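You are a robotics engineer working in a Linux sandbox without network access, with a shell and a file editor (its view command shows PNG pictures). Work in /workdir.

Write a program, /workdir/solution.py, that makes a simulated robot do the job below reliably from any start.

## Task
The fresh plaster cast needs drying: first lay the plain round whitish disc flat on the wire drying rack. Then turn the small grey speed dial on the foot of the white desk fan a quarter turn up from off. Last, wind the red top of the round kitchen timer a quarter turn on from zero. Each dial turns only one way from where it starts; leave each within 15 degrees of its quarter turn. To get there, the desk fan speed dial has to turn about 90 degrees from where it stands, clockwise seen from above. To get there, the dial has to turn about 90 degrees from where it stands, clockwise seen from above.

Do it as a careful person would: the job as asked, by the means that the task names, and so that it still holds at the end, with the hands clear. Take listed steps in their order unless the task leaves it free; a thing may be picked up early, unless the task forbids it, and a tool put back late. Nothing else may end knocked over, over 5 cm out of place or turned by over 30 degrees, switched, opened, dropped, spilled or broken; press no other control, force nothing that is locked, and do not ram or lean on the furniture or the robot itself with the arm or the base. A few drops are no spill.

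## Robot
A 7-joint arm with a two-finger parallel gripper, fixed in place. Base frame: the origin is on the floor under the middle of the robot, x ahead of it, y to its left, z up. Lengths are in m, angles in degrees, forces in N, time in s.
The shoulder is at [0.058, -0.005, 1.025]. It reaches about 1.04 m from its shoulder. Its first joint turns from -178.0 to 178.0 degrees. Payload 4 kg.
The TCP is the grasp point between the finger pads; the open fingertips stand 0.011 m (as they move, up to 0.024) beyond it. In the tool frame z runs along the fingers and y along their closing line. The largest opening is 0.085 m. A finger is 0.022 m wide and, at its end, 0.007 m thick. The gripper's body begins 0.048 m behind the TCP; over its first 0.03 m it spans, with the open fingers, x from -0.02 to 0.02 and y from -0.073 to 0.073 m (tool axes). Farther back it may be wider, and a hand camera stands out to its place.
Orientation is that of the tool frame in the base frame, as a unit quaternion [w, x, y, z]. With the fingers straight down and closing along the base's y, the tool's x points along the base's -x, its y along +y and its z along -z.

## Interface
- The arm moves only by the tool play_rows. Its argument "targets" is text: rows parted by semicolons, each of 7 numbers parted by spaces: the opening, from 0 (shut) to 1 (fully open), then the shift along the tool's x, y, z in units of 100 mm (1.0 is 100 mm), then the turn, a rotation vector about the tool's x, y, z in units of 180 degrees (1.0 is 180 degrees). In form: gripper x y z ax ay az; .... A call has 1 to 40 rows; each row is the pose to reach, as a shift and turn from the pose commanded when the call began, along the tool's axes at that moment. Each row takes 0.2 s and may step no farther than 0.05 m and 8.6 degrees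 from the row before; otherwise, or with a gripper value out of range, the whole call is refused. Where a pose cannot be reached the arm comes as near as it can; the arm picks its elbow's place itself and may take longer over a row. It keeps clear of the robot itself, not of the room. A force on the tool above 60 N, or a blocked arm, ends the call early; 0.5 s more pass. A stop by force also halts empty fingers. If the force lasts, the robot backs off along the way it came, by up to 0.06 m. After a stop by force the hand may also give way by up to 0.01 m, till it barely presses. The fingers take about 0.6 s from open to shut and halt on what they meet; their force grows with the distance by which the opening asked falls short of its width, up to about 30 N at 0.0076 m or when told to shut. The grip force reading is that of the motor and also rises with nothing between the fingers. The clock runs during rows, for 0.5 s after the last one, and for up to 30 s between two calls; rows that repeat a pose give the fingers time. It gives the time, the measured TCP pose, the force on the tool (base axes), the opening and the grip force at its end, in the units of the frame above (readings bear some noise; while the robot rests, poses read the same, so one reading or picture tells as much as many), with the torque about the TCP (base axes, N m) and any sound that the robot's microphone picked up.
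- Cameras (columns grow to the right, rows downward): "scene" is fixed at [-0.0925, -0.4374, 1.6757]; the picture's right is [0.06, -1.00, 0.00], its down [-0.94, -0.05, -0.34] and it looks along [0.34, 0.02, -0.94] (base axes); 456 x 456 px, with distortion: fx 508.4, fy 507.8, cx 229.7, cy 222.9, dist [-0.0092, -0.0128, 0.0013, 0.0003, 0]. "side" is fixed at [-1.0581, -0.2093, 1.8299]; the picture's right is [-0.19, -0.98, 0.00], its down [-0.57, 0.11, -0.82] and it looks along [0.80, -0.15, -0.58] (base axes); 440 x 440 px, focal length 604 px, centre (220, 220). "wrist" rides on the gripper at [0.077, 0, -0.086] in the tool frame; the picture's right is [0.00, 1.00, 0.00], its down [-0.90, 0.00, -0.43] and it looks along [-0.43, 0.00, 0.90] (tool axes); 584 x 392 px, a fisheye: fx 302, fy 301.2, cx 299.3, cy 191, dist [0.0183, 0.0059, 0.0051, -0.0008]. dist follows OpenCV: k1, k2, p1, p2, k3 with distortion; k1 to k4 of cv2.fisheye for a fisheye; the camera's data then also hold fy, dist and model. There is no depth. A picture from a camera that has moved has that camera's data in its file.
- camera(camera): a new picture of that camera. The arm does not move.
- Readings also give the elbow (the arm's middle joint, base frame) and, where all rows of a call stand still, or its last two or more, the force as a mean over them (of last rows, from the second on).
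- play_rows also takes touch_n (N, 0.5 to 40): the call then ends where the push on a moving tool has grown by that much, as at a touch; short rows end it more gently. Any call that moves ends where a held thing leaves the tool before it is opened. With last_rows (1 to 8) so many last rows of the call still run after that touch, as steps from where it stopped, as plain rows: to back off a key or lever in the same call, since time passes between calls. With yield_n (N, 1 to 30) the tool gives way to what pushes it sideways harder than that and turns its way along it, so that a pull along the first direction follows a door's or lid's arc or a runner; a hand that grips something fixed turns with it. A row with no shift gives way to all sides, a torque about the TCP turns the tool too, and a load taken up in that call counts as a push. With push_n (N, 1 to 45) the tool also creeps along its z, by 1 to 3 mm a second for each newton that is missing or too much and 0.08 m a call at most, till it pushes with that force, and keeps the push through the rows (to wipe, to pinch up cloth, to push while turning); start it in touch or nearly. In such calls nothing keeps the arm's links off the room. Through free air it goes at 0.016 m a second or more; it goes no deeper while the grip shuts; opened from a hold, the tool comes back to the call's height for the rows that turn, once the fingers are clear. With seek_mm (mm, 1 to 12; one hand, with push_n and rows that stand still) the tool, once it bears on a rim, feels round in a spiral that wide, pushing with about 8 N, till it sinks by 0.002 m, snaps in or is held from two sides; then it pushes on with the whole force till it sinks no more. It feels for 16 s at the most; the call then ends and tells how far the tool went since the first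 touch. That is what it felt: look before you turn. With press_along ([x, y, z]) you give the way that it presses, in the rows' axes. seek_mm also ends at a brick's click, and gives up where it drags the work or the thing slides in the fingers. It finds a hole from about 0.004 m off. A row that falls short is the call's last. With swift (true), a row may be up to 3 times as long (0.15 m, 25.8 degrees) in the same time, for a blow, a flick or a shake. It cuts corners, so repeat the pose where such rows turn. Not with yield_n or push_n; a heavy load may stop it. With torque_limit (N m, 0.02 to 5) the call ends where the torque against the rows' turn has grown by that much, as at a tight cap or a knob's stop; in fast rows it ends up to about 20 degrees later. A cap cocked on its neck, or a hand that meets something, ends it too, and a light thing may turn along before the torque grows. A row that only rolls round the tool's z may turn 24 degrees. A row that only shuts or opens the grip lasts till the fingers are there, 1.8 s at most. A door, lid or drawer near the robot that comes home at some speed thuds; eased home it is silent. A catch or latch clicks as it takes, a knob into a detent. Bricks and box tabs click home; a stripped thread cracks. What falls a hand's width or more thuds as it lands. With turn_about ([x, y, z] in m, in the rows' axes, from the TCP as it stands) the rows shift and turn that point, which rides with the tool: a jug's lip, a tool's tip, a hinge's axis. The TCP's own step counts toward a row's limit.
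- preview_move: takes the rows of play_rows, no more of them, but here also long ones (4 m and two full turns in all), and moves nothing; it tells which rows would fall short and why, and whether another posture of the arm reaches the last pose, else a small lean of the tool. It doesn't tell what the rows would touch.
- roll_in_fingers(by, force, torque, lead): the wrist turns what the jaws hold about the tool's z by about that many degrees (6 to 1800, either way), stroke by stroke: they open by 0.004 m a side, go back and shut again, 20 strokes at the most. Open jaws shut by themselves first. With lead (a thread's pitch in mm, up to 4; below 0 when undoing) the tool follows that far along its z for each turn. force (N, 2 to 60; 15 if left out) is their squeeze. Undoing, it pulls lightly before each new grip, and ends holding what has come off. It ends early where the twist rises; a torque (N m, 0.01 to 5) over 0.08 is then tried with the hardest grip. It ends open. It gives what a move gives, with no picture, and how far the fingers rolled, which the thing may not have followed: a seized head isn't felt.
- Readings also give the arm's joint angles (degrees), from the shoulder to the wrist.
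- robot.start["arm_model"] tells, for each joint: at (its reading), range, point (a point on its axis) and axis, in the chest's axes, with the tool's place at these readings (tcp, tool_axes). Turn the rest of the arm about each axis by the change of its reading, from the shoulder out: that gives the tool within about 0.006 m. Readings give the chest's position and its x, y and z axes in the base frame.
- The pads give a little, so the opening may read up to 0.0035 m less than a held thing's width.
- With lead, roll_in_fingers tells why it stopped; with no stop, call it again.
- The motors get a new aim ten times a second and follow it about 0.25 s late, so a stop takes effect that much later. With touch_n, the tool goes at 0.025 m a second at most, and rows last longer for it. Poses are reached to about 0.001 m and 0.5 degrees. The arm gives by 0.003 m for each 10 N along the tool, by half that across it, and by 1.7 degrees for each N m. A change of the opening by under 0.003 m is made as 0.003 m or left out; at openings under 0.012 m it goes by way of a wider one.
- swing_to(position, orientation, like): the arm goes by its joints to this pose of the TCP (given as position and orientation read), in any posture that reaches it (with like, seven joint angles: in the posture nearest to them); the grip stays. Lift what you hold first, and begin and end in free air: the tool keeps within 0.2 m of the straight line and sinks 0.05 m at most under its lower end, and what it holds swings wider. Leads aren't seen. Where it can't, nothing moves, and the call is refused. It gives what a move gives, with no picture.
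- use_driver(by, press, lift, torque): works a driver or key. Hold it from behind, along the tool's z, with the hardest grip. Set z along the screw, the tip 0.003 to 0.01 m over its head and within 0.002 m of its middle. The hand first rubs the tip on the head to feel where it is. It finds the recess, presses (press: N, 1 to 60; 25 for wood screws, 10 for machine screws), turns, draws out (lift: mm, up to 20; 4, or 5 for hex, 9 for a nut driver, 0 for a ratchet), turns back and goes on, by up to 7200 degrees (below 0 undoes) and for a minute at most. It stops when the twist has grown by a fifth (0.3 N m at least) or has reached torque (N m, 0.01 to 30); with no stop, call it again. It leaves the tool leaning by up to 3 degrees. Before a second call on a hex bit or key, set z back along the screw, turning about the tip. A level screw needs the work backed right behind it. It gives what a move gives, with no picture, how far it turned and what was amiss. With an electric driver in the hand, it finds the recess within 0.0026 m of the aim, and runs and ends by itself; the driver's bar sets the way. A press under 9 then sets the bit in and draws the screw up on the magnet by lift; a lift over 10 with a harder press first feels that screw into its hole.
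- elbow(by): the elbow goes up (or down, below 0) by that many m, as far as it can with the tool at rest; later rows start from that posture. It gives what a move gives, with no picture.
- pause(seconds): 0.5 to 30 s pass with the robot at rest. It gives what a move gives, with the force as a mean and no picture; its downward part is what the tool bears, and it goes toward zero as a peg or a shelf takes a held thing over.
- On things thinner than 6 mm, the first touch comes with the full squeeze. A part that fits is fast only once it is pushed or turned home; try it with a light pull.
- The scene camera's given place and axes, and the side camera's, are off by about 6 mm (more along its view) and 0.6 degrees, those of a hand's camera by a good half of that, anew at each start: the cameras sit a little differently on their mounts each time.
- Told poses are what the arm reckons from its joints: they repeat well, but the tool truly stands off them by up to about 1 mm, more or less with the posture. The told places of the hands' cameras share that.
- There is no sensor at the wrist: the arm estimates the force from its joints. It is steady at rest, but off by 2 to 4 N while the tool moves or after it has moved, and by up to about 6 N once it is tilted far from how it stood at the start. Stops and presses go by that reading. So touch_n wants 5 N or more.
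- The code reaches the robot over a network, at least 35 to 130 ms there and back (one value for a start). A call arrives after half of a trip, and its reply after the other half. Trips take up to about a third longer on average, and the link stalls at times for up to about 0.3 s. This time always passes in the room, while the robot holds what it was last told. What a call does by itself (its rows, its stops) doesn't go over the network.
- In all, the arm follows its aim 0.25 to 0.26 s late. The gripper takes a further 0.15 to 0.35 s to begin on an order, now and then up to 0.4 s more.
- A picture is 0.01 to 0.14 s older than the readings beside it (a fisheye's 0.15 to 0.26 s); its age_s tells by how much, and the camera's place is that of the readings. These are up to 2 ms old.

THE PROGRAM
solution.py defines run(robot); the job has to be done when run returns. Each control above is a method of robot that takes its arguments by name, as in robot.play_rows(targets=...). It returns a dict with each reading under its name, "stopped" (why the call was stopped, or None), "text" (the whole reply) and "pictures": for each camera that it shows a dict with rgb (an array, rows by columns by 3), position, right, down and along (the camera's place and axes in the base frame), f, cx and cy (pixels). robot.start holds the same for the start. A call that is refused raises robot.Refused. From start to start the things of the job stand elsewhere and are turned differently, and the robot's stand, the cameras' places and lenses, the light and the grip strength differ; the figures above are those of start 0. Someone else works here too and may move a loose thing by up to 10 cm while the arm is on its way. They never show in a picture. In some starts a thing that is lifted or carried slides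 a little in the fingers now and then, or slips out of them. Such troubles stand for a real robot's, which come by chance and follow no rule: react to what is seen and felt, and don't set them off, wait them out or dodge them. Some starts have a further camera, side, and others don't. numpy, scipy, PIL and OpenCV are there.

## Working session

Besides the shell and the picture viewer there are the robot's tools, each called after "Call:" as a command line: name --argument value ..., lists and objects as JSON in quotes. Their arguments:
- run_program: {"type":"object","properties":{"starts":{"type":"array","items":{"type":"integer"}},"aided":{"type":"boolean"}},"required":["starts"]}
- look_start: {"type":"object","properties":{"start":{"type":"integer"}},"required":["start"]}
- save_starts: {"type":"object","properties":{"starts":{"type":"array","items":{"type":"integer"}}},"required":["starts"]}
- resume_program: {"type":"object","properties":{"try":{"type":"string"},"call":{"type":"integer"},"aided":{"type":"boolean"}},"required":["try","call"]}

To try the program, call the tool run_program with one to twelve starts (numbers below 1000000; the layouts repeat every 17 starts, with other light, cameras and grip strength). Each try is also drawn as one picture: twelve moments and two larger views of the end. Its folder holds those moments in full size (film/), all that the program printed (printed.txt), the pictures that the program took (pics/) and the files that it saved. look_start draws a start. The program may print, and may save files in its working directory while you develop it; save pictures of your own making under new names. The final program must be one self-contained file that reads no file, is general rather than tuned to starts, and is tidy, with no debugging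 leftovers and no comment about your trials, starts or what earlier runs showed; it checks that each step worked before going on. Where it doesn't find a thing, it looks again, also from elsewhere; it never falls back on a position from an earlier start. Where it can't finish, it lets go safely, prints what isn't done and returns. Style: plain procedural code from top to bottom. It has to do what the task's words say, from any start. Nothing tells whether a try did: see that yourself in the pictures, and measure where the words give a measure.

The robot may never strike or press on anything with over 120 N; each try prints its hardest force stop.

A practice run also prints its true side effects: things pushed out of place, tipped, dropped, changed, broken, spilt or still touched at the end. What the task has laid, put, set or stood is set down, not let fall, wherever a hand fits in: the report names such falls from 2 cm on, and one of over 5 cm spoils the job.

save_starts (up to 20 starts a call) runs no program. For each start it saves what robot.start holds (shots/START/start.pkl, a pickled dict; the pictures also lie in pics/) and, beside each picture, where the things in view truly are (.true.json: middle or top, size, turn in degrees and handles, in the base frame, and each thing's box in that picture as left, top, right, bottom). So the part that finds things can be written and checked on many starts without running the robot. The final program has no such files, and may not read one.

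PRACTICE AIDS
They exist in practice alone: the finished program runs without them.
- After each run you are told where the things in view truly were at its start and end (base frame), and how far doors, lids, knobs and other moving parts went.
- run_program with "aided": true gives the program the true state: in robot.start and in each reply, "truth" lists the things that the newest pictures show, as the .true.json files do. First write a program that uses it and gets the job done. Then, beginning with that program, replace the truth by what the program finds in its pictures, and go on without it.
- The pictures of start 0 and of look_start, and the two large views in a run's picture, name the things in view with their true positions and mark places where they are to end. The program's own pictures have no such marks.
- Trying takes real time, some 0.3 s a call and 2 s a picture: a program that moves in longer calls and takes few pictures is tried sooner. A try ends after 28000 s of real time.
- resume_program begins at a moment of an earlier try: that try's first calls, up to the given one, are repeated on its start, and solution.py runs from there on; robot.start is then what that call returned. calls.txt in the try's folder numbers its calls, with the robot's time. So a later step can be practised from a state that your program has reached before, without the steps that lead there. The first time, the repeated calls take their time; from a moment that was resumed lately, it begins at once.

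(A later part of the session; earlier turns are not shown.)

```bash
cd /workdir && cat mk.sh && wc -l parts/*.py && cat parts/1_head.py parts/2a_views.py
```

```text
cd /workdir; cat parts/*.py > solution.py; [ "$1" = dev ] && cat shim.py >> solution.py; python -m py_compile solution.py && wc -l solution.py; python -m pyflakes solution.py 2>/dev/null | head
   92 parts/1_head.py
  128 parts/2a_views.py
   94 parts/2b_round.py
  132 parts/2c_things.py
  177 parts/3_plan.py
  139 parts/4_move.py
  374 parts/5_job.py
 1136 total
"""Lay the plaster cast on the drying rack, turn the fan's dial, wind the timer.

Lengths are in m and angles in degrees. A pose is [x, y, z, heading, lean]:
heading is the way the hand camera faces, lean tips the fingers toward it, and
the fingers always close along a level line.
"""
import cv2
import numpy as np
from scipy import ndimage
from scipy.optimize import least_squares
from scipy.spatial.transform import Rotation

# Sizes of the things.
BENCH_Z = 0.74
CAST_R, CAST_H = 0.035, 0.016
RACK_HALF, RACK_H, RACK_PITCH = np.array([0.069, 0.09]), 0.031, 0.015
KNOB_R, KNOB_H, KNOB_TOP = 0.014, 0.044, 0.0486
FOOT_R, FOOT_H, FOOT_BEHIND = 0.105, 0.027, 0.062
HUB_H, CAGE_R = 0.266, 0.131
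TIMER_R, TIMER_H, TIMER_GRIP = 0.031, 0.062, 0.046
CARRY_H = RACK_H + CAST_H / 2 + 0.015

# Round things. "outlines": (radius, height) pairs, over the cast's middle or else over the bench; "image": where the
# thing stands out; "inside": where it may be; "step": the rise at a clear edge; "falling": how much a fall counts.
CAST = {"outlines": [[(0.035, -0.008), (0.035, 0.0065)], [(0.0342, 0.0072)]],
        "image": "light", "inside": "plain", "step": 0.04, "falling": 0.8, "clear": 0.37}
KNOB = {"outlines": [[(0.009, 0.0375), (0.0136, 0.04), (0.0138, 0.045), (0.0126, 0.047)]],
        "image": "ungrey", "inside": "plain", "step": 0.1, "falling": 0.0, "clear": 0.22}
FOOT = {"outlines": [[(0.1, 0.0), (0.1043, 0.0104), (0.097, 0.019), (0.0903, 0.0256)]],
        "image": "light", "inside": "plain", "step": 0.04, "falling": 1.0, "clear": 0.28}
TIMER = {"outlines": [[(0.0301, 0.049), (0.0289, 0.0546), (0.0276, 0.0571), (0.015, 0.06)]],
         "image": "unred", "inside": "red", "step": 0.25, "falling": 0.0, "clear": 0.25}
RACK_CLEAR = 0.22
FLAT_SPREAD = np.array([0.004, 0.004, 0.0, 0.0, 0.0])

MAX_OPENING = 0.085
CAMERA_PLACE = np.array([0.077, 0.0, -0.086])
CAMERA_AXES = np.array([[0, 1, 0], [-0.9026, 0, -0.4305], [-0.4305, 0, 0.9026]]).T
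MAP_STEP = 0.004
MAP_OFFSETS = np.arange(-0.44, 0.44, MAP_STEP)
UP = np.array([0.0, 0.0, 1.0])


class GiveUp(Exception):
    """A step can't be finished."""


# ---------------------------------------------------------------- geometry

def wrap(angle):
    return (angle + 180.0) % 360.0 - 180.0


def level(angle):
    """Level unit vectors at these angles."""
    a = np.radians(angle)
    return np.stack([np.cos(a), np.sin(a), 0 * a], -1)


def bearing(vector):
    return np.degrees(np.arctan2(vector[..., 1], vector[..., 0]))


def turned(angle):
    """The frame that is turned about the vertical by this angle."""
    return np.stack([level(angle), level(angle + 90.0), UP], -1)


def hand_axes(heading, lean):
    ahead, a = level(heading), np.radians(lean)[..., None]
    return np.stack([-np.cos(a) * ahead - np.sin(a) * UP, level(heading + 90.0),
                     np.sin(a) * ahead - np.cos(a) * UP], -1)


def tip_reach(opening):
    """How far the fingertips stand beyond the TCP at this opening."""
    return np.sqrt(0.0572 ** 2 - (opening / 2 - 0.0059) ** 2) - 0.0329


def grid(*ranges):
    return np.stack(np.meshgrid(*ranges, indexing="ij"), -1).reshape(-1, len(ranges))


def shifted(pose, by):
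    pose = np.array(pose, float)
    pose[..., :3] += by
    return pose


def backed_off(pose, distance):
    return shifted(pose, -distance * hand_axes(pose[..., 3], pose[..., 4])[..., 2])



# ---------------------------------------------------------------- pictures

def project(view, points):
    x, y, z = np.moveaxis((points - view["position"]) @ view["axes"], -1, 0)
    k = view["dist"]
    if view["fisheye"]:
        r = np.hypot(x, y) + 1e-12
        t = np.arctan2(r, z)
        scale = t * (1 + t * t * (k[0] + t * t * (k[1] + t * t * (k[2] + t * t * k[3])))) / r
        x, y = x * scale, y * scale
    else:
        x, y = x / np.maximum(z, 1e-3), y / np.maximum(z, 1e-3)
        r = np.minimum(x * x + y * y, 1.0)
        scale = 1 + r * (k[0] + r * (k[1] + r * k[4]))
        x, y = (x * scale + 2 * k[2] * x * y + k[3] * (r + 2 * x * x),
                y * scale + 2 * k[3] * x * y + k[2] * (r + 2 * y * y))
    return np.stack([x, y], -1) * view["focal"] + view["centre"]


def sample(image, pixels):
    """The image's values at these pixels, and zero beyond its borders."""
    flat = np.float32(pixels).reshape(-1, 2)
    rows = np.pad(flat, ((0, -len(flat) % 1024), (0, 0))).reshape(-1, 1024, 2)
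    values = cv2.remap(image, rows, None, cv2.INTER_LINEAR).reshape(-1, *image.shape[2:])
    return values[:len(flat)].reshape(pixels.shape[:-1] + image.shape[2:])


def blur(image, width):
    return cv2.GaussianBlur(image, (0, 0), width)


def make_view(picture):
    """A picture with its lens, and with its colours as logarithms against the white of the bench."""
    rgb = np.float32(picture["rgb"])
    grey = rgb.mean(2)
    low, high = np.percentile(grey, [75, 92])
    colour = np.log(blur(rgb, 0.7) + 12) - np.log(np.median(rgb[(grey >= low) & (grey <= high)], 0) + 12)
    red, green, blue = np.moveaxis(colour, -1, 0)
    light, warm, rosy = colour.mean(2), red - blue, (red + blue) / 2 - green
    coloured, dark = (warm < -0.19) | (warm > 0.3) | (rosy > 0.1), light < -0.75
    bright_red = red - green > 0.55
    seen = np.zeros(grey.shape, np.float32)
    seen[4:-4, 4:-4] = 1
    return {"position": np.array(picture["position"], float),
            "axes": np.array([picture["right"], picture["down"], picture["along"]], float).T,
            "focal": np.array([picture["f"], picture.get("fy", picture["f"])]),
            "centre": np.array([picture["cx"], picture["cy"]]),
            "dist": picture.get("dist", [0.0] * 5), "fisheye": picture.get("model") == "fisheye",
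            "light": light, "ungrey": light + 3 * blur(warm, 0.7), "unred": np.maximum(green, blue) - red, "seen": seen,
            "plain": np.float32(~coloured & (light > -1.0)), "red": np.float32(bright_red),
            "blue": np.float32((warm < -0.14) & ~dark), "dark": np.float32(dark & ~bright_red),
            "coloured": np.float32(ndimage.binary_fill_holes(coloured) & ~ndimage.binary_dilation(bright_red, None, 4))}


def image_normals(view, points, tangents, outward):
    """Pixels of points on an edge, and the edge's normals there on its outward side."""
    pixels = project(view, points)
    normals = (project(view, points + 1e-4 * tangents) - pixels)[..., ::-1] * [1, -1]
    side = np.sign(((project(view, points + 1e-4 * outward) - pixels) * normals).sum(-1))
    return pixels, normals * (side / (np.linalg.norm(normals, axis=-1) + 1e-12))[..., None]


def nearest_edges(image, pixels, normals, reach, falling=0.0):
    """The strongest rise of the image near each pixel along its normal, and its size. Falls count in part."""
    steps = np.arange(-reach - 1, reach + 1.01, 0.25)
    profile = sample(image, pixels[:, None] + steps[:, None] * normals[:, None])
    rise, steps = profile[:, 8:] - profile[:, :-8], steps[4:-4]
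    rise = np.maximum(rise, -falling * rise)
    best = (rise * np.exp(-0.5 * (steps / reach) ** 2)).argmax(1)
    size = rise[np.arange(len(rise)), best]
    weights = np.clip(rise - 0.5 * size[:, None], 0, None) * (np.abs(steps - steps[best, None]) <= 1.5)
    return pixels + normals * (weights @ steps / (weights.sum(1) + 1e-9))[:, None], size


def finger_edges():
    """Points on the edges of the open fingers, their tangents and their brighter sides, in the tool frame."""
    edges = [((-10.78, 42.8, 7), (-10.78, 42.8, -23), (0, -1, 0), 16),
             ((7, 42.8, 12.05), (-7, 42.8, 12.05), (0, -1, 0), 10),
             ((11.17, 44.27, 8), (11.17, 44.27, -22), (0, 1, 0), 14),
             ((11.17, 49.45, -2), (11.17, 49.45, -22), (0, -1, 0), 10),
             ((11.17, 43.5, 8.72), (11.17, 48, 8.72), (0, 0, 1), 6),
             ((11.17, 45.3, -25.56), (11.17, 48.5, -25.56), (0, 0, 1), 4)]
    half = np.array([(point / 1000, np.subtract(b, a) / 30, bright)
                     for a, b, bright, count in edges for point in np.linspace(a, b, count)])
    return np.concatenate([half, half * [1, -1, 1]]).transpose(1, 0, 2)


def hand_camera_mount(pictures):
    """Where the hand camera truly sits on the tool, from how it sees the open fingers."""
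    view = make_view(dict(pictures[0], rgb=np.max([picture["rgb"] for picture in pictures], 0)))
    points, tangents, bright = finger_edges()

    def mounted(change):
        return dict(view, position=CAMERA_PLACE + CAMERA_AXES @ change[:3] / 1000,
                    axes=CAMERA_AXES @ Rotation.from_rotvec(np.radians(change[3:])).as_matrix())

    def misses(change):
        across = ((project(mounted(change), points) - edges) * normals).sum(1)
        return np.r_[across * np.clip(size / 0.08, 0, 1) / 0.3, change / [2, 2, 4.5, 0.3, 0.3, 0.3]]

    _, normals = image_normals(mounted(np.zeros(6)), points, tangents, bright)
    shifts = grid(np.arange(-7, 7.1), np.arange(-7, 7.1), np.arange(-15, 15.1, 1.5))
    pixels = project(mounted(np.zeros(6)), points - (shifts @ CAMERA_AXES.T)[:, None] / 1000)
    soft = blur(view["light"], 1.0)
    rise = sample(soft, pixels + 1.5 * normals) - sample(soft, pixels - 1.5 * normals)
    change = np.r_[shifts[np.clip(rise, -0.3, 0.4).mean(1).argmax()], 0, 0, 0]
    for reach in (4, 2.5, 2):
        pixels, normals = image_normals(mounted(change), points, tangents, bright)
        edges, size = nearest_edges(np.exp(view["light"]), pixels, normals, reach)
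        change = least_squares(misses, change, loss="soft_l1").x
    return mounted(change)["position"], mounted(change)["axes"]


def hand_view(picture, reply, mount):
    """A view of the hand camera, placed by the tool's reading, with the fingers marked as unseen."""
    view = dict(make_view(picture), position=mount[0], axes=mount[1])
    side, tip = reply["gripper_width"] / 2, tip_reach(reply["gripper_width"])
    for s in (-1, 1):
        finger = grid([-0.012, 0.012], [s * (side - 0.001), s * (side + 0.008)], [tip - 0.04, tip + 0.001])
        knuckle = grid([-0.014, 0.014], [s * (side - 0.004), s * (side + 0.027)], [tip - 0.05, tip - 0.037])
        palm = grid([-0.02, 0.02], [0.0, s * 0.07], [-0.09, -0.058])
        for block in (finger, np.vstack([knuckle, palm[np.abs(palm[:, 1]) > 0]]), palm):
            cv2.fillConvexPoly(view["seen"], cv2.convexHull(np.int32(project(view, block).round())), 0)
    position, axes = tool_pose(reply)
    return dict(view, position=position + axes @ mount[0], axes=axes @ mount[1],
                seen=cv2.erode(view["seen"], np.ones((5, 5))))
```

```bash
cd /workdir && cat parts/2b_round.py parts/2c_things.py
```

```text
# ---------------------------------------------------------------- round things

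def axis_of(state):
    """A round thing's state is its place, then the level part of its axis."""
    lean = state[..., 3:]
    return np.concatenate([lean, np.sqrt(np.maximum(1 - (lean ** 2).sum(-1, keepdims=True), 0.01))], -1)


def upright(places, z):
    places = np.asarray(places)[..., :2]
    return np.concatenate([places, np.broadcast_to([z, 0.0, 0.0], places.shape[:-1] + (3,))], -1)


def silhouette(view, thing, states, count):
    """Pixels along a round thing's edges, and the outward normals there, for rows of states."""
    place, axis, around = states[..., None, :3], axis_of(states)[..., None, :], level(np.arange(count) * 360 / count)
    radial = around - (around * axis).sum(-1, keepdims=True) / (1 + axis[..., 2:]) * (axis + UP)
    out, over = (((view["position"] - place) * way).sum(-1, keepdims=True) for way in (radial, axis))
    rings = []
    for radii, heights in map(np.transpose, thing["outlines"]):
        corner = np.arctan2(radii - out, over - heights).argmax(-1)[..., None]
        rings.append(project(view, place + radii[corner] * radial + heights[corner] * axis))
    normals = np.concatenate([np.roll(ring, 1, -2) - np.roll(ring, -1, -2) for ring in rings], -2)[..., ::-1] * [1, -1]
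    return np.concatenate(rings, -2), normals / (np.linalg.norm(normals, axis=-1, keepdims=True) + 1e-9)


def edge_scores(views, thing, states, slack):
    """For rows of states, how much of the thing's silhouette lies within about this distance of an edge."""
    total, count = np.zeros(len(states)), np.zeros(len(states))
    for view in views:
        width = max(0.8, slack * view["focal"][0] / np.linalg.norm(states[:, :3].mean(0) - view["position"]))
        down, right = np.gradient(2.5 * width * blur(view[thing["image"]], width))
        slopes = np.dstack([right, down, view["seen"]]).astype(np.float32)
        for k in range(0, len(states), 4000):
            pixels, normals = silhouette(view, thing, states[k:k + 4000], 24)
            dx, dy, seen = np.moveaxis(sample(slopes, pixels), -1, 0)
            across, along = dx * normals[..., 0] + dy * normals[..., 1], dy * normals[..., 0] - dx * normals[..., 1]
            rise = np.maximum(np.maximum(across, -thing["falling"] * across) - 1.5 * np.abs(along), 0)
            inside = sample(view[thing["inside"]], 0.7 * pixels + 0.3 * pixels.mean(1, keepdims=True))
            total[k:k + 4000] += (seen * inside * rise / (rise + thing["step"])).mean(1)
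            count[k:k + 4000] += seen.mean(1)
    return total / np.maximum(count + 0.1, 0.45 * len(views))


def settle(views, thing, state, spread):
    """Draw the silhouette onto the nearest edges: the state, and the share of the silhouette that lies on one."""
    def gaps(state):
        return np.concatenate([((silhouette(view, thing, state, 60)[0] - edges) * normals).sum(1)
                               for view, edges, normals, _, _ in found])

    def misses(change):
        return np.r_[0.4 * weights * np.arcsinh(gaps(prior + spread * change) / 0.6), change]

    prior, change = state, np.zeros(5)
    for reach in (2.5, 1.5, 1.5):
        found = []
        for view in views:
            pixels, normals = silhouette(view, thing, state, 60)
            edges, size = nearest_edges(view[thing["image"]], pixels, normals, reach, thing["falling"])
            inside = sample(view[thing["inside"]], 0.7 * pixels + 0.3 * pixels.mean(0))
            seen = sample(view["seen"], pixels) > 0.99
            found.append((view, edges, normals, seen * inside * np.clip(size / thing["step"], 0, 1), seen))
        weights, seen = (np.concatenate([entry[k] for entry in found]) for k in (3, 4))
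        change = least_squares(misses, change, max_nfev=10).x
        state = prior + spread * change
    return state


def best_apart(states, scores, count):
    """The best states, no two of them in the same small cell."""
    states = states[np.argsort(-scores)[:200 * count]]
    return states[np.sort(np.unique((states / [0.012, 0.012, 1, 0.4, 0.4]).round(), axis=0, return_index=True)[1])[:count]]


def find_round(views, thing, states, spread):
    """Of the states, which lie about spread apart, the best one after refining, and its score."""
    noise = np.random.default_rng(0).standard_normal((150 if spread[3] > 0 else 40, 5))
    for slack, count, scale in ((0.0025, 24, 0.6), (0.0015, 8, 0.3)):
        states = best_apart(states, edge_scores(views, thing, states, slack), count)
        states = (states[:, None] + scale * spread * noise).reshape(-1, 5)
    state = settle(views, thing, states[edge_scores(views, thing, states, 0.001).argmax()], spread)
    return state, edge_scores(views, thing, state[None], 0.001)[0]


def places_near(centre, reach, step):
    offsets = grid(*2 * [np.arange(-reach, reach + 1e-6, step)])
    return centre[:2] + offsets[np.linalg.norm(offsets, axis=1) <= reach]


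def find_upright(views, thing, centre, reach, z):
    states = upright(places_near(centre, reach, 0.004), z)
    return find_round(views, thing, states, FLAT_SPREAD)


# ---------------------------------------------------------------- the things of the job

def aim_of(view):
    """The place on the bench in the middle of a view."""
    axis = view["axes"][:, 2]
    return view["position"] + axis * (BENCH_Z - view["position"][2]) / axis[2]


def spot_fan(view):
    """The fan in one view: a grey dial, on a round foot, under blue vanes. Its place, its turn and a score."""
    knobs = upright(places_near(aim_of(view), 0.6, 0.004), BENCH_Z)
    knobs = knobs[sample(view["plain"] * view["seen"], project(view, knobs[:, :3] + KNOB_H * UP)) > 0.5]
    if len(knobs) < 100:
        return None, None, 0.0
    knobs = best_apart(knobs, edge_scores([view], KNOB, knobs, 0.002), 80)
    index, yaws = grid(np.arange(len(knobs)), np.arange(-180.0, 180.0, 3.0)).T
    places, back = knobs[index.astype(int), :3], level(yaws)
    scores = np.repeat(edge_scores([view], KNOB, knobs, 0.002), 120)
    scores += edge_scores([view], FOOT, upright(places + FOOT_BEHIND * back, BENCH_Z), 0.002)
    ring = level(np.arange(0.0, 360.0, 10.0))
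    ring = ring[:, :1] * level(yaws + 90.0)[:, None] + ring[:, 1:2] * UP
    hubs = (places + 0.015 * back + HUB_H * UP)[:, None]
    vanes, beyond = (sample(view["blue"], project(view, hubs + radius * ring)).mean(1) for radius in (0.08, 0.135))
    scores += np.clip(vanes - beyond, 0, 0.25)
    scores *= np.abs(wrap(yaws - bearing(places - view["position"]))) < 110
    best = scores.argmax()
    return places[best], yaws[best], scores[best]


def top_down(view, image, centre, z, offsets):
    """The image laid onto a level square at this height, with x down its rows."""
    points = np.dstack(np.meshgrid(centre[0] + offsets, centre[1] + offsets, [z], indexing="ij"))
    return sample(image, project(view, points))


def wire_map(bends, direction):
    """From above, where the views show a thin line in this direction at the height of the rack's top."""
    total = cover = 0.0
    x, y, _ = level(direction + 90.0)
    for seen, xx, xy, yy in bends:
        bend = x * x * xx + 2 * x * y * xy + y * y * yy
        line = np.maximum(np.maximum(bend, -0.4 * bend) - 2 * np.abs(xx + yy - bend), 0)
        total, cover = total + seen * line / (line + 0.02), cover + seen
    return np.float32(total / np.maximum(cover, 0.5 * len(bends)))


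def find_rack(views, centre, reach):
    """The rack as a framed row of thin wires: its foot, its turn and a score."""
    step, (along, across) = 0.0015, RACK_HALF
    offsets, bends = np.arange(-reach - 0.12, reach + 0.12, step), []
    for view in views:
        light, seen = (top_down(view, view[name], centre, BENCH_Z + RACK_H - 0.002, offsets) for name in ("light", "seen"))
        bends.append([seen] + [cv2.Sobel(blur(light, 1.2), -1, *order, scale=0.25) for order in ((0, 2), (1, 1), (2, 0))])
    wires = grid(np.linspace(-along, along, 90), np.arange(-across, across + 0.001, RACK_PITCH))
    beyond = grid(np.linspace(-along, along, 90), [-across - RACK_PITCH, across + RACK_PITCH])
    ends = grid([-along, along], np.linspace(-across, across, 180))
    best = (None, 0.0, 0.0)
    for yaw in np.arange(0.0, 180.0, 1.5):
        kernels = np.zeros((2, 181, 181), np.float32)
        for kernel, points, weight in ((kernels[0], wires, 1), (kernels[0], beyond, -1), (kernels[1], ends, 1)):
            np.add.at(kernel, tuple(np.int32(90.5 + points @ turned(yaw)[:2, :2].T / step).T), weight)
        scores = sum(cv2.filter2D(wire_map(bends, yaw + turn), -1, kernel, borderType=cv2.BORDER_CONSTANT)
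                     for kernel, turn in zip(kernels, (0.0, 90.0))) / (len(wires) + len(ends))
        if scores.max() > best[2]:
            place = centre[:2] + offsets[np.array(np.unravel_index(scores.argmax(), scores.shape))]
            best = (np.r_[place, BENCH_Z], yaw, scores.max())
    return best


def find_cast(views, centre, reach):
    """The cast lying flat on the bench or the rack, or propped on something: its state and a score."""
    found = [find_upright(views, CAST, centre, reach, BENCH_Z + under + CAST_H / 2) for under in (0.0, RACK_H)]
    flat = max(found, key=lambda entry: entry[1])
    tilt, way = np.vstack([[0.0, 0.0], grid(np.radians([12, 24, 36, 48]), np.arange(0.0, 360.0, 30.0))]).T
    height = np.where(tilt > 0, CAST_R * np.sin(tilt) + CAST_H / 2 * np.cos(tilt), 0.028)
    propped = np.c_[np.zeros((len(tilt), 2)), BENCH_Z + height, np.sin(tilt)[:, None] * level(way)[:, :2]]
    near = places_near(flat[0], 0.02, 0.005) if flat[1] > CAST["clear"] else places_near(centre, 0.11, 0.005)
    states = (upright(near, 0.0)[:, None] + propped).reshape(-1, 5)
    state, score = find_round(views, CAST, states, np.array([0.004, 0.004, 0.004, 0.12, 0.12]))
    return (state, score) if score > flat[1] + 0.05 else flat


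def map_clutter(job, views):
    """Enter the coloured and the dark things in the map of heights, each as tall as the views agree it is."""
    level_only, heights = np.pad(np.ones((1, 3, 3)), ((1, 1), (0, 0), (0, 0))), np.arange(0.0, 0.125, MAP_STEP)
    images = [np.dstack([view["seen"], view["coloured"], view["dark"]]) for view in views]
    layers = np.array([[top_down(view, image, job["map_middle"], BENCH_Z + height, MAP_OFFSETS) > 0.5
                        for view, image in zip(views, images)] for height in heights])
    seen = layers[..., 0].sum(1)
    tops = np.where((seen >= 2).all(0), 0.0, job["tops"])
    for kind in (1, 2):
        votes = (layers[..., 0] & layers[..., kind]).sum(1) * (seen >= 2)
        solid = (votes == seen) & (votes > 0)
        labels, _ = ndimage.label(votes, level_only)
        sizes = np.bincount(labels.ravel(), solid.ravel())
        agreement = (sizes / (np.bincount(labels.ravel()) + 20))[labels] * solid
        wins = np.bincount(labels.ravel(), ((agreement == agreement.max(0)) & (agreement > 0.45)).ravel())
        for number in np.flatnonzero(wins > 0.5 * sizes):
            cells = np.argwhere(solid & (labels == number))
            shape = cv2.fillConvexPoly(np.zeros(tops.shape), cv2.convexHull(np.int32(cells[:, :0:-1])), 1.0)
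            tops = np.maximum(tops, shape * max(heights[cells[0, 0]] + 0.01, 0.03))
    job["tops"] = tops
    job["clutter"] = ndimage.distance_transform_edt(np.arange(0.0, 0.2, MAP_STEP) >= tops[..., None], MAP_STEP)


def pointer_bearing(view, knob):
    """The way that the white pointer on the fan's dial points, and how clearly it shows."""
    angles = np.arange(-180.0, 180.0)
    line = knob + KNOB_TOP * UP + np.linspace(0.005, 0.011, 7)[:, None, None] * level(angles)
    left, middle, right = (sample(view["light"], project(view, line + side * level(angles + 90.0)))
                           for side in (-0.0025, 0.0, 0.0025))
    ridge = ndimage.gaussian_filter1d((middle - np.maximum(left, right)).mean(0), 3, mode="wrap")
    return angles[ridge.argmax()], ridge.max()


def timer_wall(view, image, timer, heights, angles):
    """The image along the timer's wall at these heights and bearings, zero where it can't be seen."""
    points = timer + TIMER_R * level(angles) + heights[:, None, None] * UP
    sight = view["position"] - points
    facing = (sight * level(angles)).sum(-1) > 0.15 * np.linalg.norm(sight, axis=-1)
    return sample(image * view["seen"], project(view, points)) * facing


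def mark_bearing(view, timer):
    """The way that the red mark on the timer's body points, or None if this view doesn't show it."""
    angles = np.arange(-180.0, 180.0)
    left, middle, right = (timer_wall(view, 1 - view["unred"], timer, np.arange(0.025, 0.032, 0.001), angles + side)
                           for side in (-9.0, 0.0, 9.0))
    ridge = ((middle - np.maximum(left, right)) * (np.minimum(left, right) > 0.7)).mean(0)
    return angles[ridge.argmax()] if ridge.max() > 0.15 else None
```

```bash
cd /workdir && cat parts/3_plan.py parts/4_move.py
```

```text
# ---------------------------------------------------------------- arm model and clearances

def arm_model(start):
    model, chest = start["arm_model"], np.array(start["chest axes"], float).T
    origin, axes = np.array(start["chest position"]), np.array(model["axis"]) @ chest.T
    return {"at": np.radians(model["at"]), "range": np.radians(model["range"]),
            "points": np.array(model["point"]) @ chest.T + origin,
            "axes": axes / np.linalg.norm(axes, axis=1, keepdims=True),
            "tcp": chest @ model["tcp"] + origin,
            "tool": Rotation.from_matrix(chest @ np.array(model["tool_axes"]).T).as_matrix()}


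def forward(arm, joints):
    """TCP, tool axes, joint points and joint axes for rows of joint angles."""
    turn, shift = np.tile(np.eye(3), (len(joints), 1, 1)), np.zeros((len(joints), 3))
    points, axes = [], []
    for point, axis, change in zip(arm["points"], arm["axes"], (joints - arm["at"]).T):
        points.append(turn @ point + shift)
        axes.append(turn @ axis)
        turn = turn @ Rotation.from_rotvec(change[:, None] * axis).as_matrix()
        shift = points[-1] - turn @ point
    return turn @ arm["tcp"] + shift, turn @ arm["tool"], np.stack(points, 1), np.stack(axes, 1)


def reach_for(arm, joints, poses, rounds):
    """Least joint motion toward the poses, which is how the arm follows rows."""
    goal = hand_axes(poses[:, 3], poses[:, 4])
    for _ in range(rounds):
        tcp, tool, points, axes = forward(arm, joints)
        error = np.c_[poses[:, :3] - tcp, 0.5 * np.cross(tool, goal, axis=1).sum(2)]
        moves = np.concatenate([np.cross(axes, tcp[:, None] - points), axes], 2)
        square = moves.transpose(0, 2, 1) @ moves + 2e-4 * np.eye(6)
        joints = joints + np.clip((moves @ np.linalg.solve(square, error[..., None]))[..., 0], -0.4, 0.4)
    return joints


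def hand_balls(opening):
    """Balls (x, y, z, radius) in the tool frame that cover the pads, and those for the rest of the hand."""
    side, tip = opening / 2, tip_reach(opening)
    pads = [(x, s * (side + y), tip - z, r) for s in (-1, 1) for x in (-0.006, 0.006)
            for y, z, r in ((0.004, 0.006, 0.006), (0.008, 0.018, 0.008), (0.008, 0.032, 0.008))]
    balls = []
    for s in (-1, 1):
        balls += [(0, s * (side + 0.02), tip - 0.054, 0.019), (0, s * (0.046 + 0.28 * side), -0.08, 0.021),
                  (0, s * 0.02, -0.07, 0.024), (0.074, s * 0.03, -0.154, 0.02)]
        balls += [(-0.053, s * 0.017, z, 0.003) for z in (-0.088, -0.122)]
        balls += [(x, s * 0.013, z, 0.003) for x, z in ((0.089, -0.082), (0.1, -0.105), (0.066, -0.093))]
    balls += [(0.083, 0, -0.099, 0.018), (-0.042, 0, -0.105, 0.014)]
    balls += [(0, 0, z, 0.042) for z in np.arange(-0.125, -0.28, -0.03)]
    return np.array(pads), np.array(balls)


def link_balls(points):
    shoulder, elbow, wrist = points[:, 1], points[:, 3], points[:, 5]
    centres = [shoulder + (elbow - shoulder) * t for t in (0.4, 0.6, 0.8, 1.0)]
    centres += [elbow + (wrist - elbow) * t for t in (0.2, 0.4, 0.6, 0.8, 1.0)]
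    return np.stack(centres, 1), np.array([0.06, 0.06, 0.06, 0.075, 0.06, 0.052, 0.052, 0.058, 0.064])


def outside(*excess):
    """Signed distance from a block, given how far a point exceeds each of its bounds."""
    excess = np.stack(excess)
    return np.linalg.norm(np.maximum(excess, 0), axis=0) + np.minimum(excess.max(0), 0)


def from_round_thing(points, foot, radius, height):
    d = points - foot
    return outside(np.hypot(d[..., 0], d[..., 1]) - radius, d[..., 2] - height)


def from_fan_head(job, points):
    """Distance from the fan's cage and motor, and from whatever the fan backs onto."""
    back, side, up = np.moveaxis((points - job["fan"]) @ turned(job["fan_yaw"]), -1, 0)
    cage = outside(np.abs(back - 0.024) - 0.01, np.hypot(side, up - HUB_H) - CAGE_R + 0.042) - 0.042
    motor = outside(np.abs(back - 0.13) - 0.06, np.abs(side) - 0.07, up - HUB_H - 0.05)
    return np.minimum(np.minimum(cage, motor), 0.22 - back)


def from_low_things(job, points, skip):
    """Distance from the bench and from the things that have been found on it."""
    foot = job["fan"] + FOOT_BEHIND * level(job["fan_yaw"])
    gaps = [np.full(points.shape[:-1], 1.0) if "bench" in skip else points[..., 2] - BENCH_Z]
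    if "fan" not in skip:
        gaps += [from_round_thing(points, foot, FOOT_R, FOOT_H - 0.012),
                 from_round_thing(points, foot, FOOT_R - 0.015, FOOT_H),
                 from_round_thing(points, job["fan"], KNOB_R, KNOB_TOP)]
    if "cast" not in skip and job["cast"] is not None:
        rise = CAST_H / 2 + CAST_R * np.linalg.norm(job["cast"][3:])
        gaps.append(from_round_thing(points, job["cast"][:3], CAST_R, rise))
    if "timer" not in skip and job["timer"] is not None:
        gaps.append(from_round_thing(points, job["timer"][:3], TIMER_R, TIMER_H))
    if "rack" not in skip and job["rack"] is not None:
        back, side, up = np.moveaxis((points - job["rack"]) @ turned(job["rack_yaw"]), -1, 0)
        gaps.append(outside(np.abs(back) - RACK_HALF[0] - 0.003, np.abs(side) - RACK_HALF[1] - 0.003, up - RACK_H))
    return np.min(gaps, 0)


def from_clutter(job, points):
    if job["clutter"] is None:
        return np.full(points.shape[:-1], 1.0)
    cells = (points - job["map_middle"] - [MAP_OFFSETS[0], MAP_OFFSETS[0], 0.0]) / MAP_STEP
    return ndimage.map_coordinates(job["clutter"], np.moveaxis(cells, -1, 0), order=1, cval=1.0) - MAP_STEP / 2


def crowding(job, joints, poses, pads, body, touch):
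    """A cost that grows as the arm nears things or its joint limits, and the least gap to a known thing."""
    tcp, _, points, axes = forward(job["arm"], joints)
    links, link_radii = link_balls(points)
    balls = np.vstack([pads, body])
    hand = poses[:, None, :3] + balls[:, :3] @ hand_axes(poses[:, 3], poses[:, 4]).transpose(0, 2, 1)
    low = np.c_[from_low_things(job, hand[:, :len(pads)], touch), from_low_things(job, hand[:, len(pads):], ())]
    arm_gap = (from_fan_head(job, links) - link_radii).min(1)
    head_gap = (from_fan_head(job, hand) - balls[:, 3]).min(1)
    low_gap = (low - balls[:, 3]).min(1)
    clutter_gap = (from_clutter(job, hand) - balls[:, 3]).min(1)
    limits = job["arm"]["range"]
    slack = np.degrees(np.minimum(joints - limits[:, 0], limits[:, 1] - joints))
    slack[:, [3, 5]] = np.minimum(slack[:, [3, 5]], np.degrees(joints[:, [3, 5]]) - 15.0)
    slack = slack.min(1) - 5000.0 * np.maximum(np.linalg.norm(tcp - poses[:, :3], axis=1) - 0.003, 0)
    cost = (6 * np.maximum(1 - arm_gap / 0.05, 0) ** 2 + 5 * np.maximum(1 - head_gap / 0.035, 0) ** 2
            + 4 * np.maximum(1 - low_gap / 0.016, 0) ** 2 + 4 * np.maximum(1 - clutter_gap / 0.02, 0) ** 2
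            + 3 * np.maximum(1 - slack / 15.0, 0) ** 2 + 2 * axes[:, 3, 2] ** 2)
    return cost, np.min([arm_gap, head_gap, low_gap, clutter_gap, slack / 1000.0], 0)


def best_route(job, legs, extra, opening=None, touch=(), load=None):
    """Of many routes from the present pose, given leg by leg, the least crowded one that is free.

    The pads, and the load between them, may come up to the things named in touch.
    """
    routes = np.stack(np.broadcast_arrays(job["pose"][None], *legs), 1)
    pads, body = hand_balls(job["reply"]["gripper_width"] if opening is None else opening)
    if load is not None:
        pads = np.vstack([pads, load])
    steps = np.diff(routes, axis=1)
    total = extra + np.linalg.norm(steps[..., :3], axis=2).sum(1) + np.abs(steps[..., 3:]).sum((1, 2)) / 200
    joints = np.tile(np.radians(job["reply"]["joint angles"]), (len(routes), 1))
    floor = min(crowding(job, joints[:1], routes[:1, 0], pads, body, touch)[1][0] - 0.001, 0.002)
    for leg in range(steps.shape[1]):
        count = int(np.ceil(np.abs(steps[:, leg] / [0.025, 0.025, 0.025, 15, 10]).max()))
        worst = np.zeros(len(routes))
        for k in range(1, count + 1):
            poses = routes[:, leg] + steps[:, leg] * k / count
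            joints = reach_for(job["arm"], joints, poses, 2)
            cost, gap = crowding(job, joints, poses, pads, body, touch)
            free = gap > floor
            if not free.any():
                return None
            routes, steps, joints = routes[free], steps[free], joints[free]
            total, worst = total[free], np.maximum(worst, cost)[free]
        total = total + worst
    return routes[total.argmin(), 1:]


def route_to(job, legs, extra, **options):
    """The best route that ends with one of these series of legs.

    It leads straight there, or over the top, or by way of a turn of the upright hand in the open before the fan.
    """
    here, first = np.broadcast_arrays(job["pose"], legs[0])
    raised, above, before, after = here.copy(), first.copy(), here.copy(), first.copy()
    raised[:, 2] = above[:, 2] = max(job["pose"][2], BENCH_Z + 0.2)
    before[:, :3] = after[:, :3] = fan_point(job, -0.2, 0.0, 0.23)
    before[:, 4] = after[:, 4] = 0.0
    legs = [np.vstack([here, raised, before]), np.vstack([first, above, after])] + [np.tile(leg, (3, 1)) for leg in legs]
    return best_route(job, legs, np.tile(extra, 3), **options)


def fan_point(job, back, side, up):
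    """A point given from the bench under the fan's dial, along the fan's own axes."""
    return job["fan"] + turned(job["fan_yaw"]) @ [back, side, up]


def headings_round(job, step):
    """Headings up to nearly a whole turn either way from the hand's present one."""
    return job["pose"][3] + np.arange(-330.0, 331.0, step)


# ---------------------------------------------------------------- moving

def tool_pose(reply):
    w, x, y, z = reply["orientation"]
    return np.array(reply["position"], float), Rotation.from_quat([x, y, z, w]).as_matrix()


def take_reading(job, reply, aim=None):
    """Keep the reply, and the pose that the arm now holds: the aim if it got there, else the reading."""
    job["reply"] = reply
    position, axes = tool_pose(reply)
    arrived = aim is not None and not reply["stopped"] and np.linalg.norm(position - aim[:3]) < 0.02
    if arrived:
        job["pose"], job["axes"] = aim, hand_axes(aim[3], aim[4])
    else:
        near = job["pose"][3] if aim is None else aim[3]
        heading = near + wrap(bearing(axes[:, 1]) - 90.0 - near)
        lean = np.degrees(np.arctan2(axes[:, 2] @ level(heading), -axes[2, 2]))
        job["pose"], job["axes"] = np.r_[position, heading, lean], axes
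    return arrived


def play(job, poses, **options):
    """One call through these poses; True if the last was reached."""
    shifts = (poses[:, :3] - job["pose"][:3]) @ job["axes"] * 10
    turns = Rotation.from_matrix(job["axes"].T @ hand_axes(poses[:, 3], poses[:, 4])).as_rotvec() / np.pi
    rows = np.c_[np.full(len(poses), job["opening"] / MAX_OPENING), shifts, turns]
    targets = ";".join(" ".join(f"{value:.5f}" for value in row) for row in rows)
    return take_reading(job, job["robot"].play_rows(targets=targets, **options), poses[-1])


def move(job, goal, step=0.035, **options):
    """Go straight to the pose; True if it was reached."""
    change = goal - job["pose"]
    count = int(np.ceil(max(np.linalg.norm(change[:3]) / step, np.hypot(*change[3:]) / 7.0)))
    poses = job["pose"] + change * np.arange(1, count + 1)[:, None] / max(count, 1)
    return all(play(job, poses[k:k + 22], **options) for k in range(0, count, 22))


def follow(job, route, **options):
    return all(move(job, pose, **options) for pose in route)


def set_opening(job, opening):
    job["opening"] = opening
    play(job, job["pose"][None])
    return job["reply"]["gripper_width"]


def holds(job, width):
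    return abs(job["reply"]["gripper_width"] - width) < 0.005


def press_down(job, force):
    """Lower the hand in small steps till it bears with this force on what is under it."""
    free = job["reply"]["ft_force"][2]
    for _ in range(7):
        if not move(job, shifted(job["pose"], -0.002 * UP)) or job["reply"]["ft_force"][2] - free > force:
            return


def raise_elbow(job):
    """Turns of the hand let the elbow drift aside. Bring it back up, if the wrist is higher than the fan."""
    _, _, points, axes = forward(job["arm"], np.radians([job["reply"]["joint angles"]]))
    if abs(axes[0, 3, 2]) > 0.2 and points[0, 5, 2] > BENCH_Z + HUB_H + CAGE_R + 0.045:
        take_reading(job, job["robot"].elbow(by=0.3), job["pose"])


def draw_in(job):
    """Bring the hand up and in toward the robot's own column."""
    base = job["arm"]["points"][0]
    position = base + 0.28 * level(bearing(job["pose"][:3] - base))
    position[2] = job["arm"]["points"][1, 2] + 0.145
    move(job, np.r_[position, job["pose"][3:]])


def swing_round(job, direction, heading):
    """From the drawn-in place, swing to that direction, elbow up, with the camera facing the heading."""
    heading = direction + 180.0 + np.clip(wrap(heading - direction - 180.0), -160.0, 160.0)
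    position = job["arm"]["points"][0] + 0.3 * level(direction)
    position[2] = job["arm"]["points"][1, 2] + 0.125
    pose = np.r_[position, heading, 0.0]
    seed = np.radians([[wrap(direction), 0, 0, 90, 0, 90, wrap(heading - direction - 180.0)]])
    like = np.degrees(reach_for(job["arm"], seed, pose[None], 10)[0])
    x, y, z, w = Rotation.from_matrix(hand_axes(heading, 0.0)).as_quat()
    reply = job["robot"].swing_to(position=position.tolist(), orientation=[w, x, y, z], like=like.tolist())
    take_reading(job, reply, pose)


# ---------------------------------------------------------------- looking

def look(job):
    """A view of the hand camera at rest. The first few with open fingers also tell how the camera is mounted."""
    job["reply"] = job["robot"].pause(seconds=0.5)
    picture = job["robot"].camera(camera="wrist")["pictures"]["wrist"]
    if len(job["finger_pictures"]) < 5 and job["reply"]["gripper_width"] > MAX_OPENING - 0.001:
        job["finger_pictures"].append(picture)
        job["mount"] = hand_camera_mount(job["finger_pictures"])
    return hand_view(picture, job["reply"], job["mount"])


def look_at(job, target, distances, slants, side=None, unlike=(), drops=(0.0,)):
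    """Look at a place with a free line of sight, from about this side, and not from where these views were taken.

    By the drops, the place may lie lower in the picture, which lets the camera get beyond it.
    """
    headings, slants, distances, drops = grid(headings_round(job, 15.0), slants, distances, drops).T
    eyes = target - distances[:, None] * hand_axes(headings, slants)[..., 2]
    leans = slants - 14.0 - drops
    poses = np.c_[eyes - hand_axes(headings, leans) @ CAMERA_PLACE, headings, leans]
    sight = target + (eyes - target)[:, None] * np.linspace(0.2, 1.0, 12)[:, None]
    extra = 8 * np.maximum(1 - np.minimum(from_fan_head(job, sight), from_clutter(job, sight)).min(1) / 0.04, 0)
    extra += drops / 40
    if side is not None:
        extra += (wrap(headings + 180.0 - side) / 15) ** 2
    for view in unlike:
        extra += 8 * np.maximum(1 - np.linalg.norm(eyes - view["position"], axis=1) / (0.7 * distances), 0)
    route = route_to(job, [poses], extra)
    if route is not None:
        follow(job, route)
        raise_elbow(job)
    return look(job)


def survey(job, target):
    """Three views of a place from different sides, which also bring the map of heights up to date."""
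    views = []
    for _ in range(3):
        views.append(look_at(job, np.r_[target[:2], BENCH_Z + 0.03], [0.27, 0.35], [16.0, 30.0, 44.0], unlike=views))
    map_clutter(job, views)
    return views


def places_to_search(job, likely):
    """Where to look for a thing: where it likely is, then all about the fan's front."""
    spots = [fan_point(job, back, side, 0.0) for back, side in ((-0.08, -0.2), (-0.25, -0.15), (-0.2, 0.1), (-0.25, -0.35))]
    return ([] if likely is None else [likely]) + spots
```

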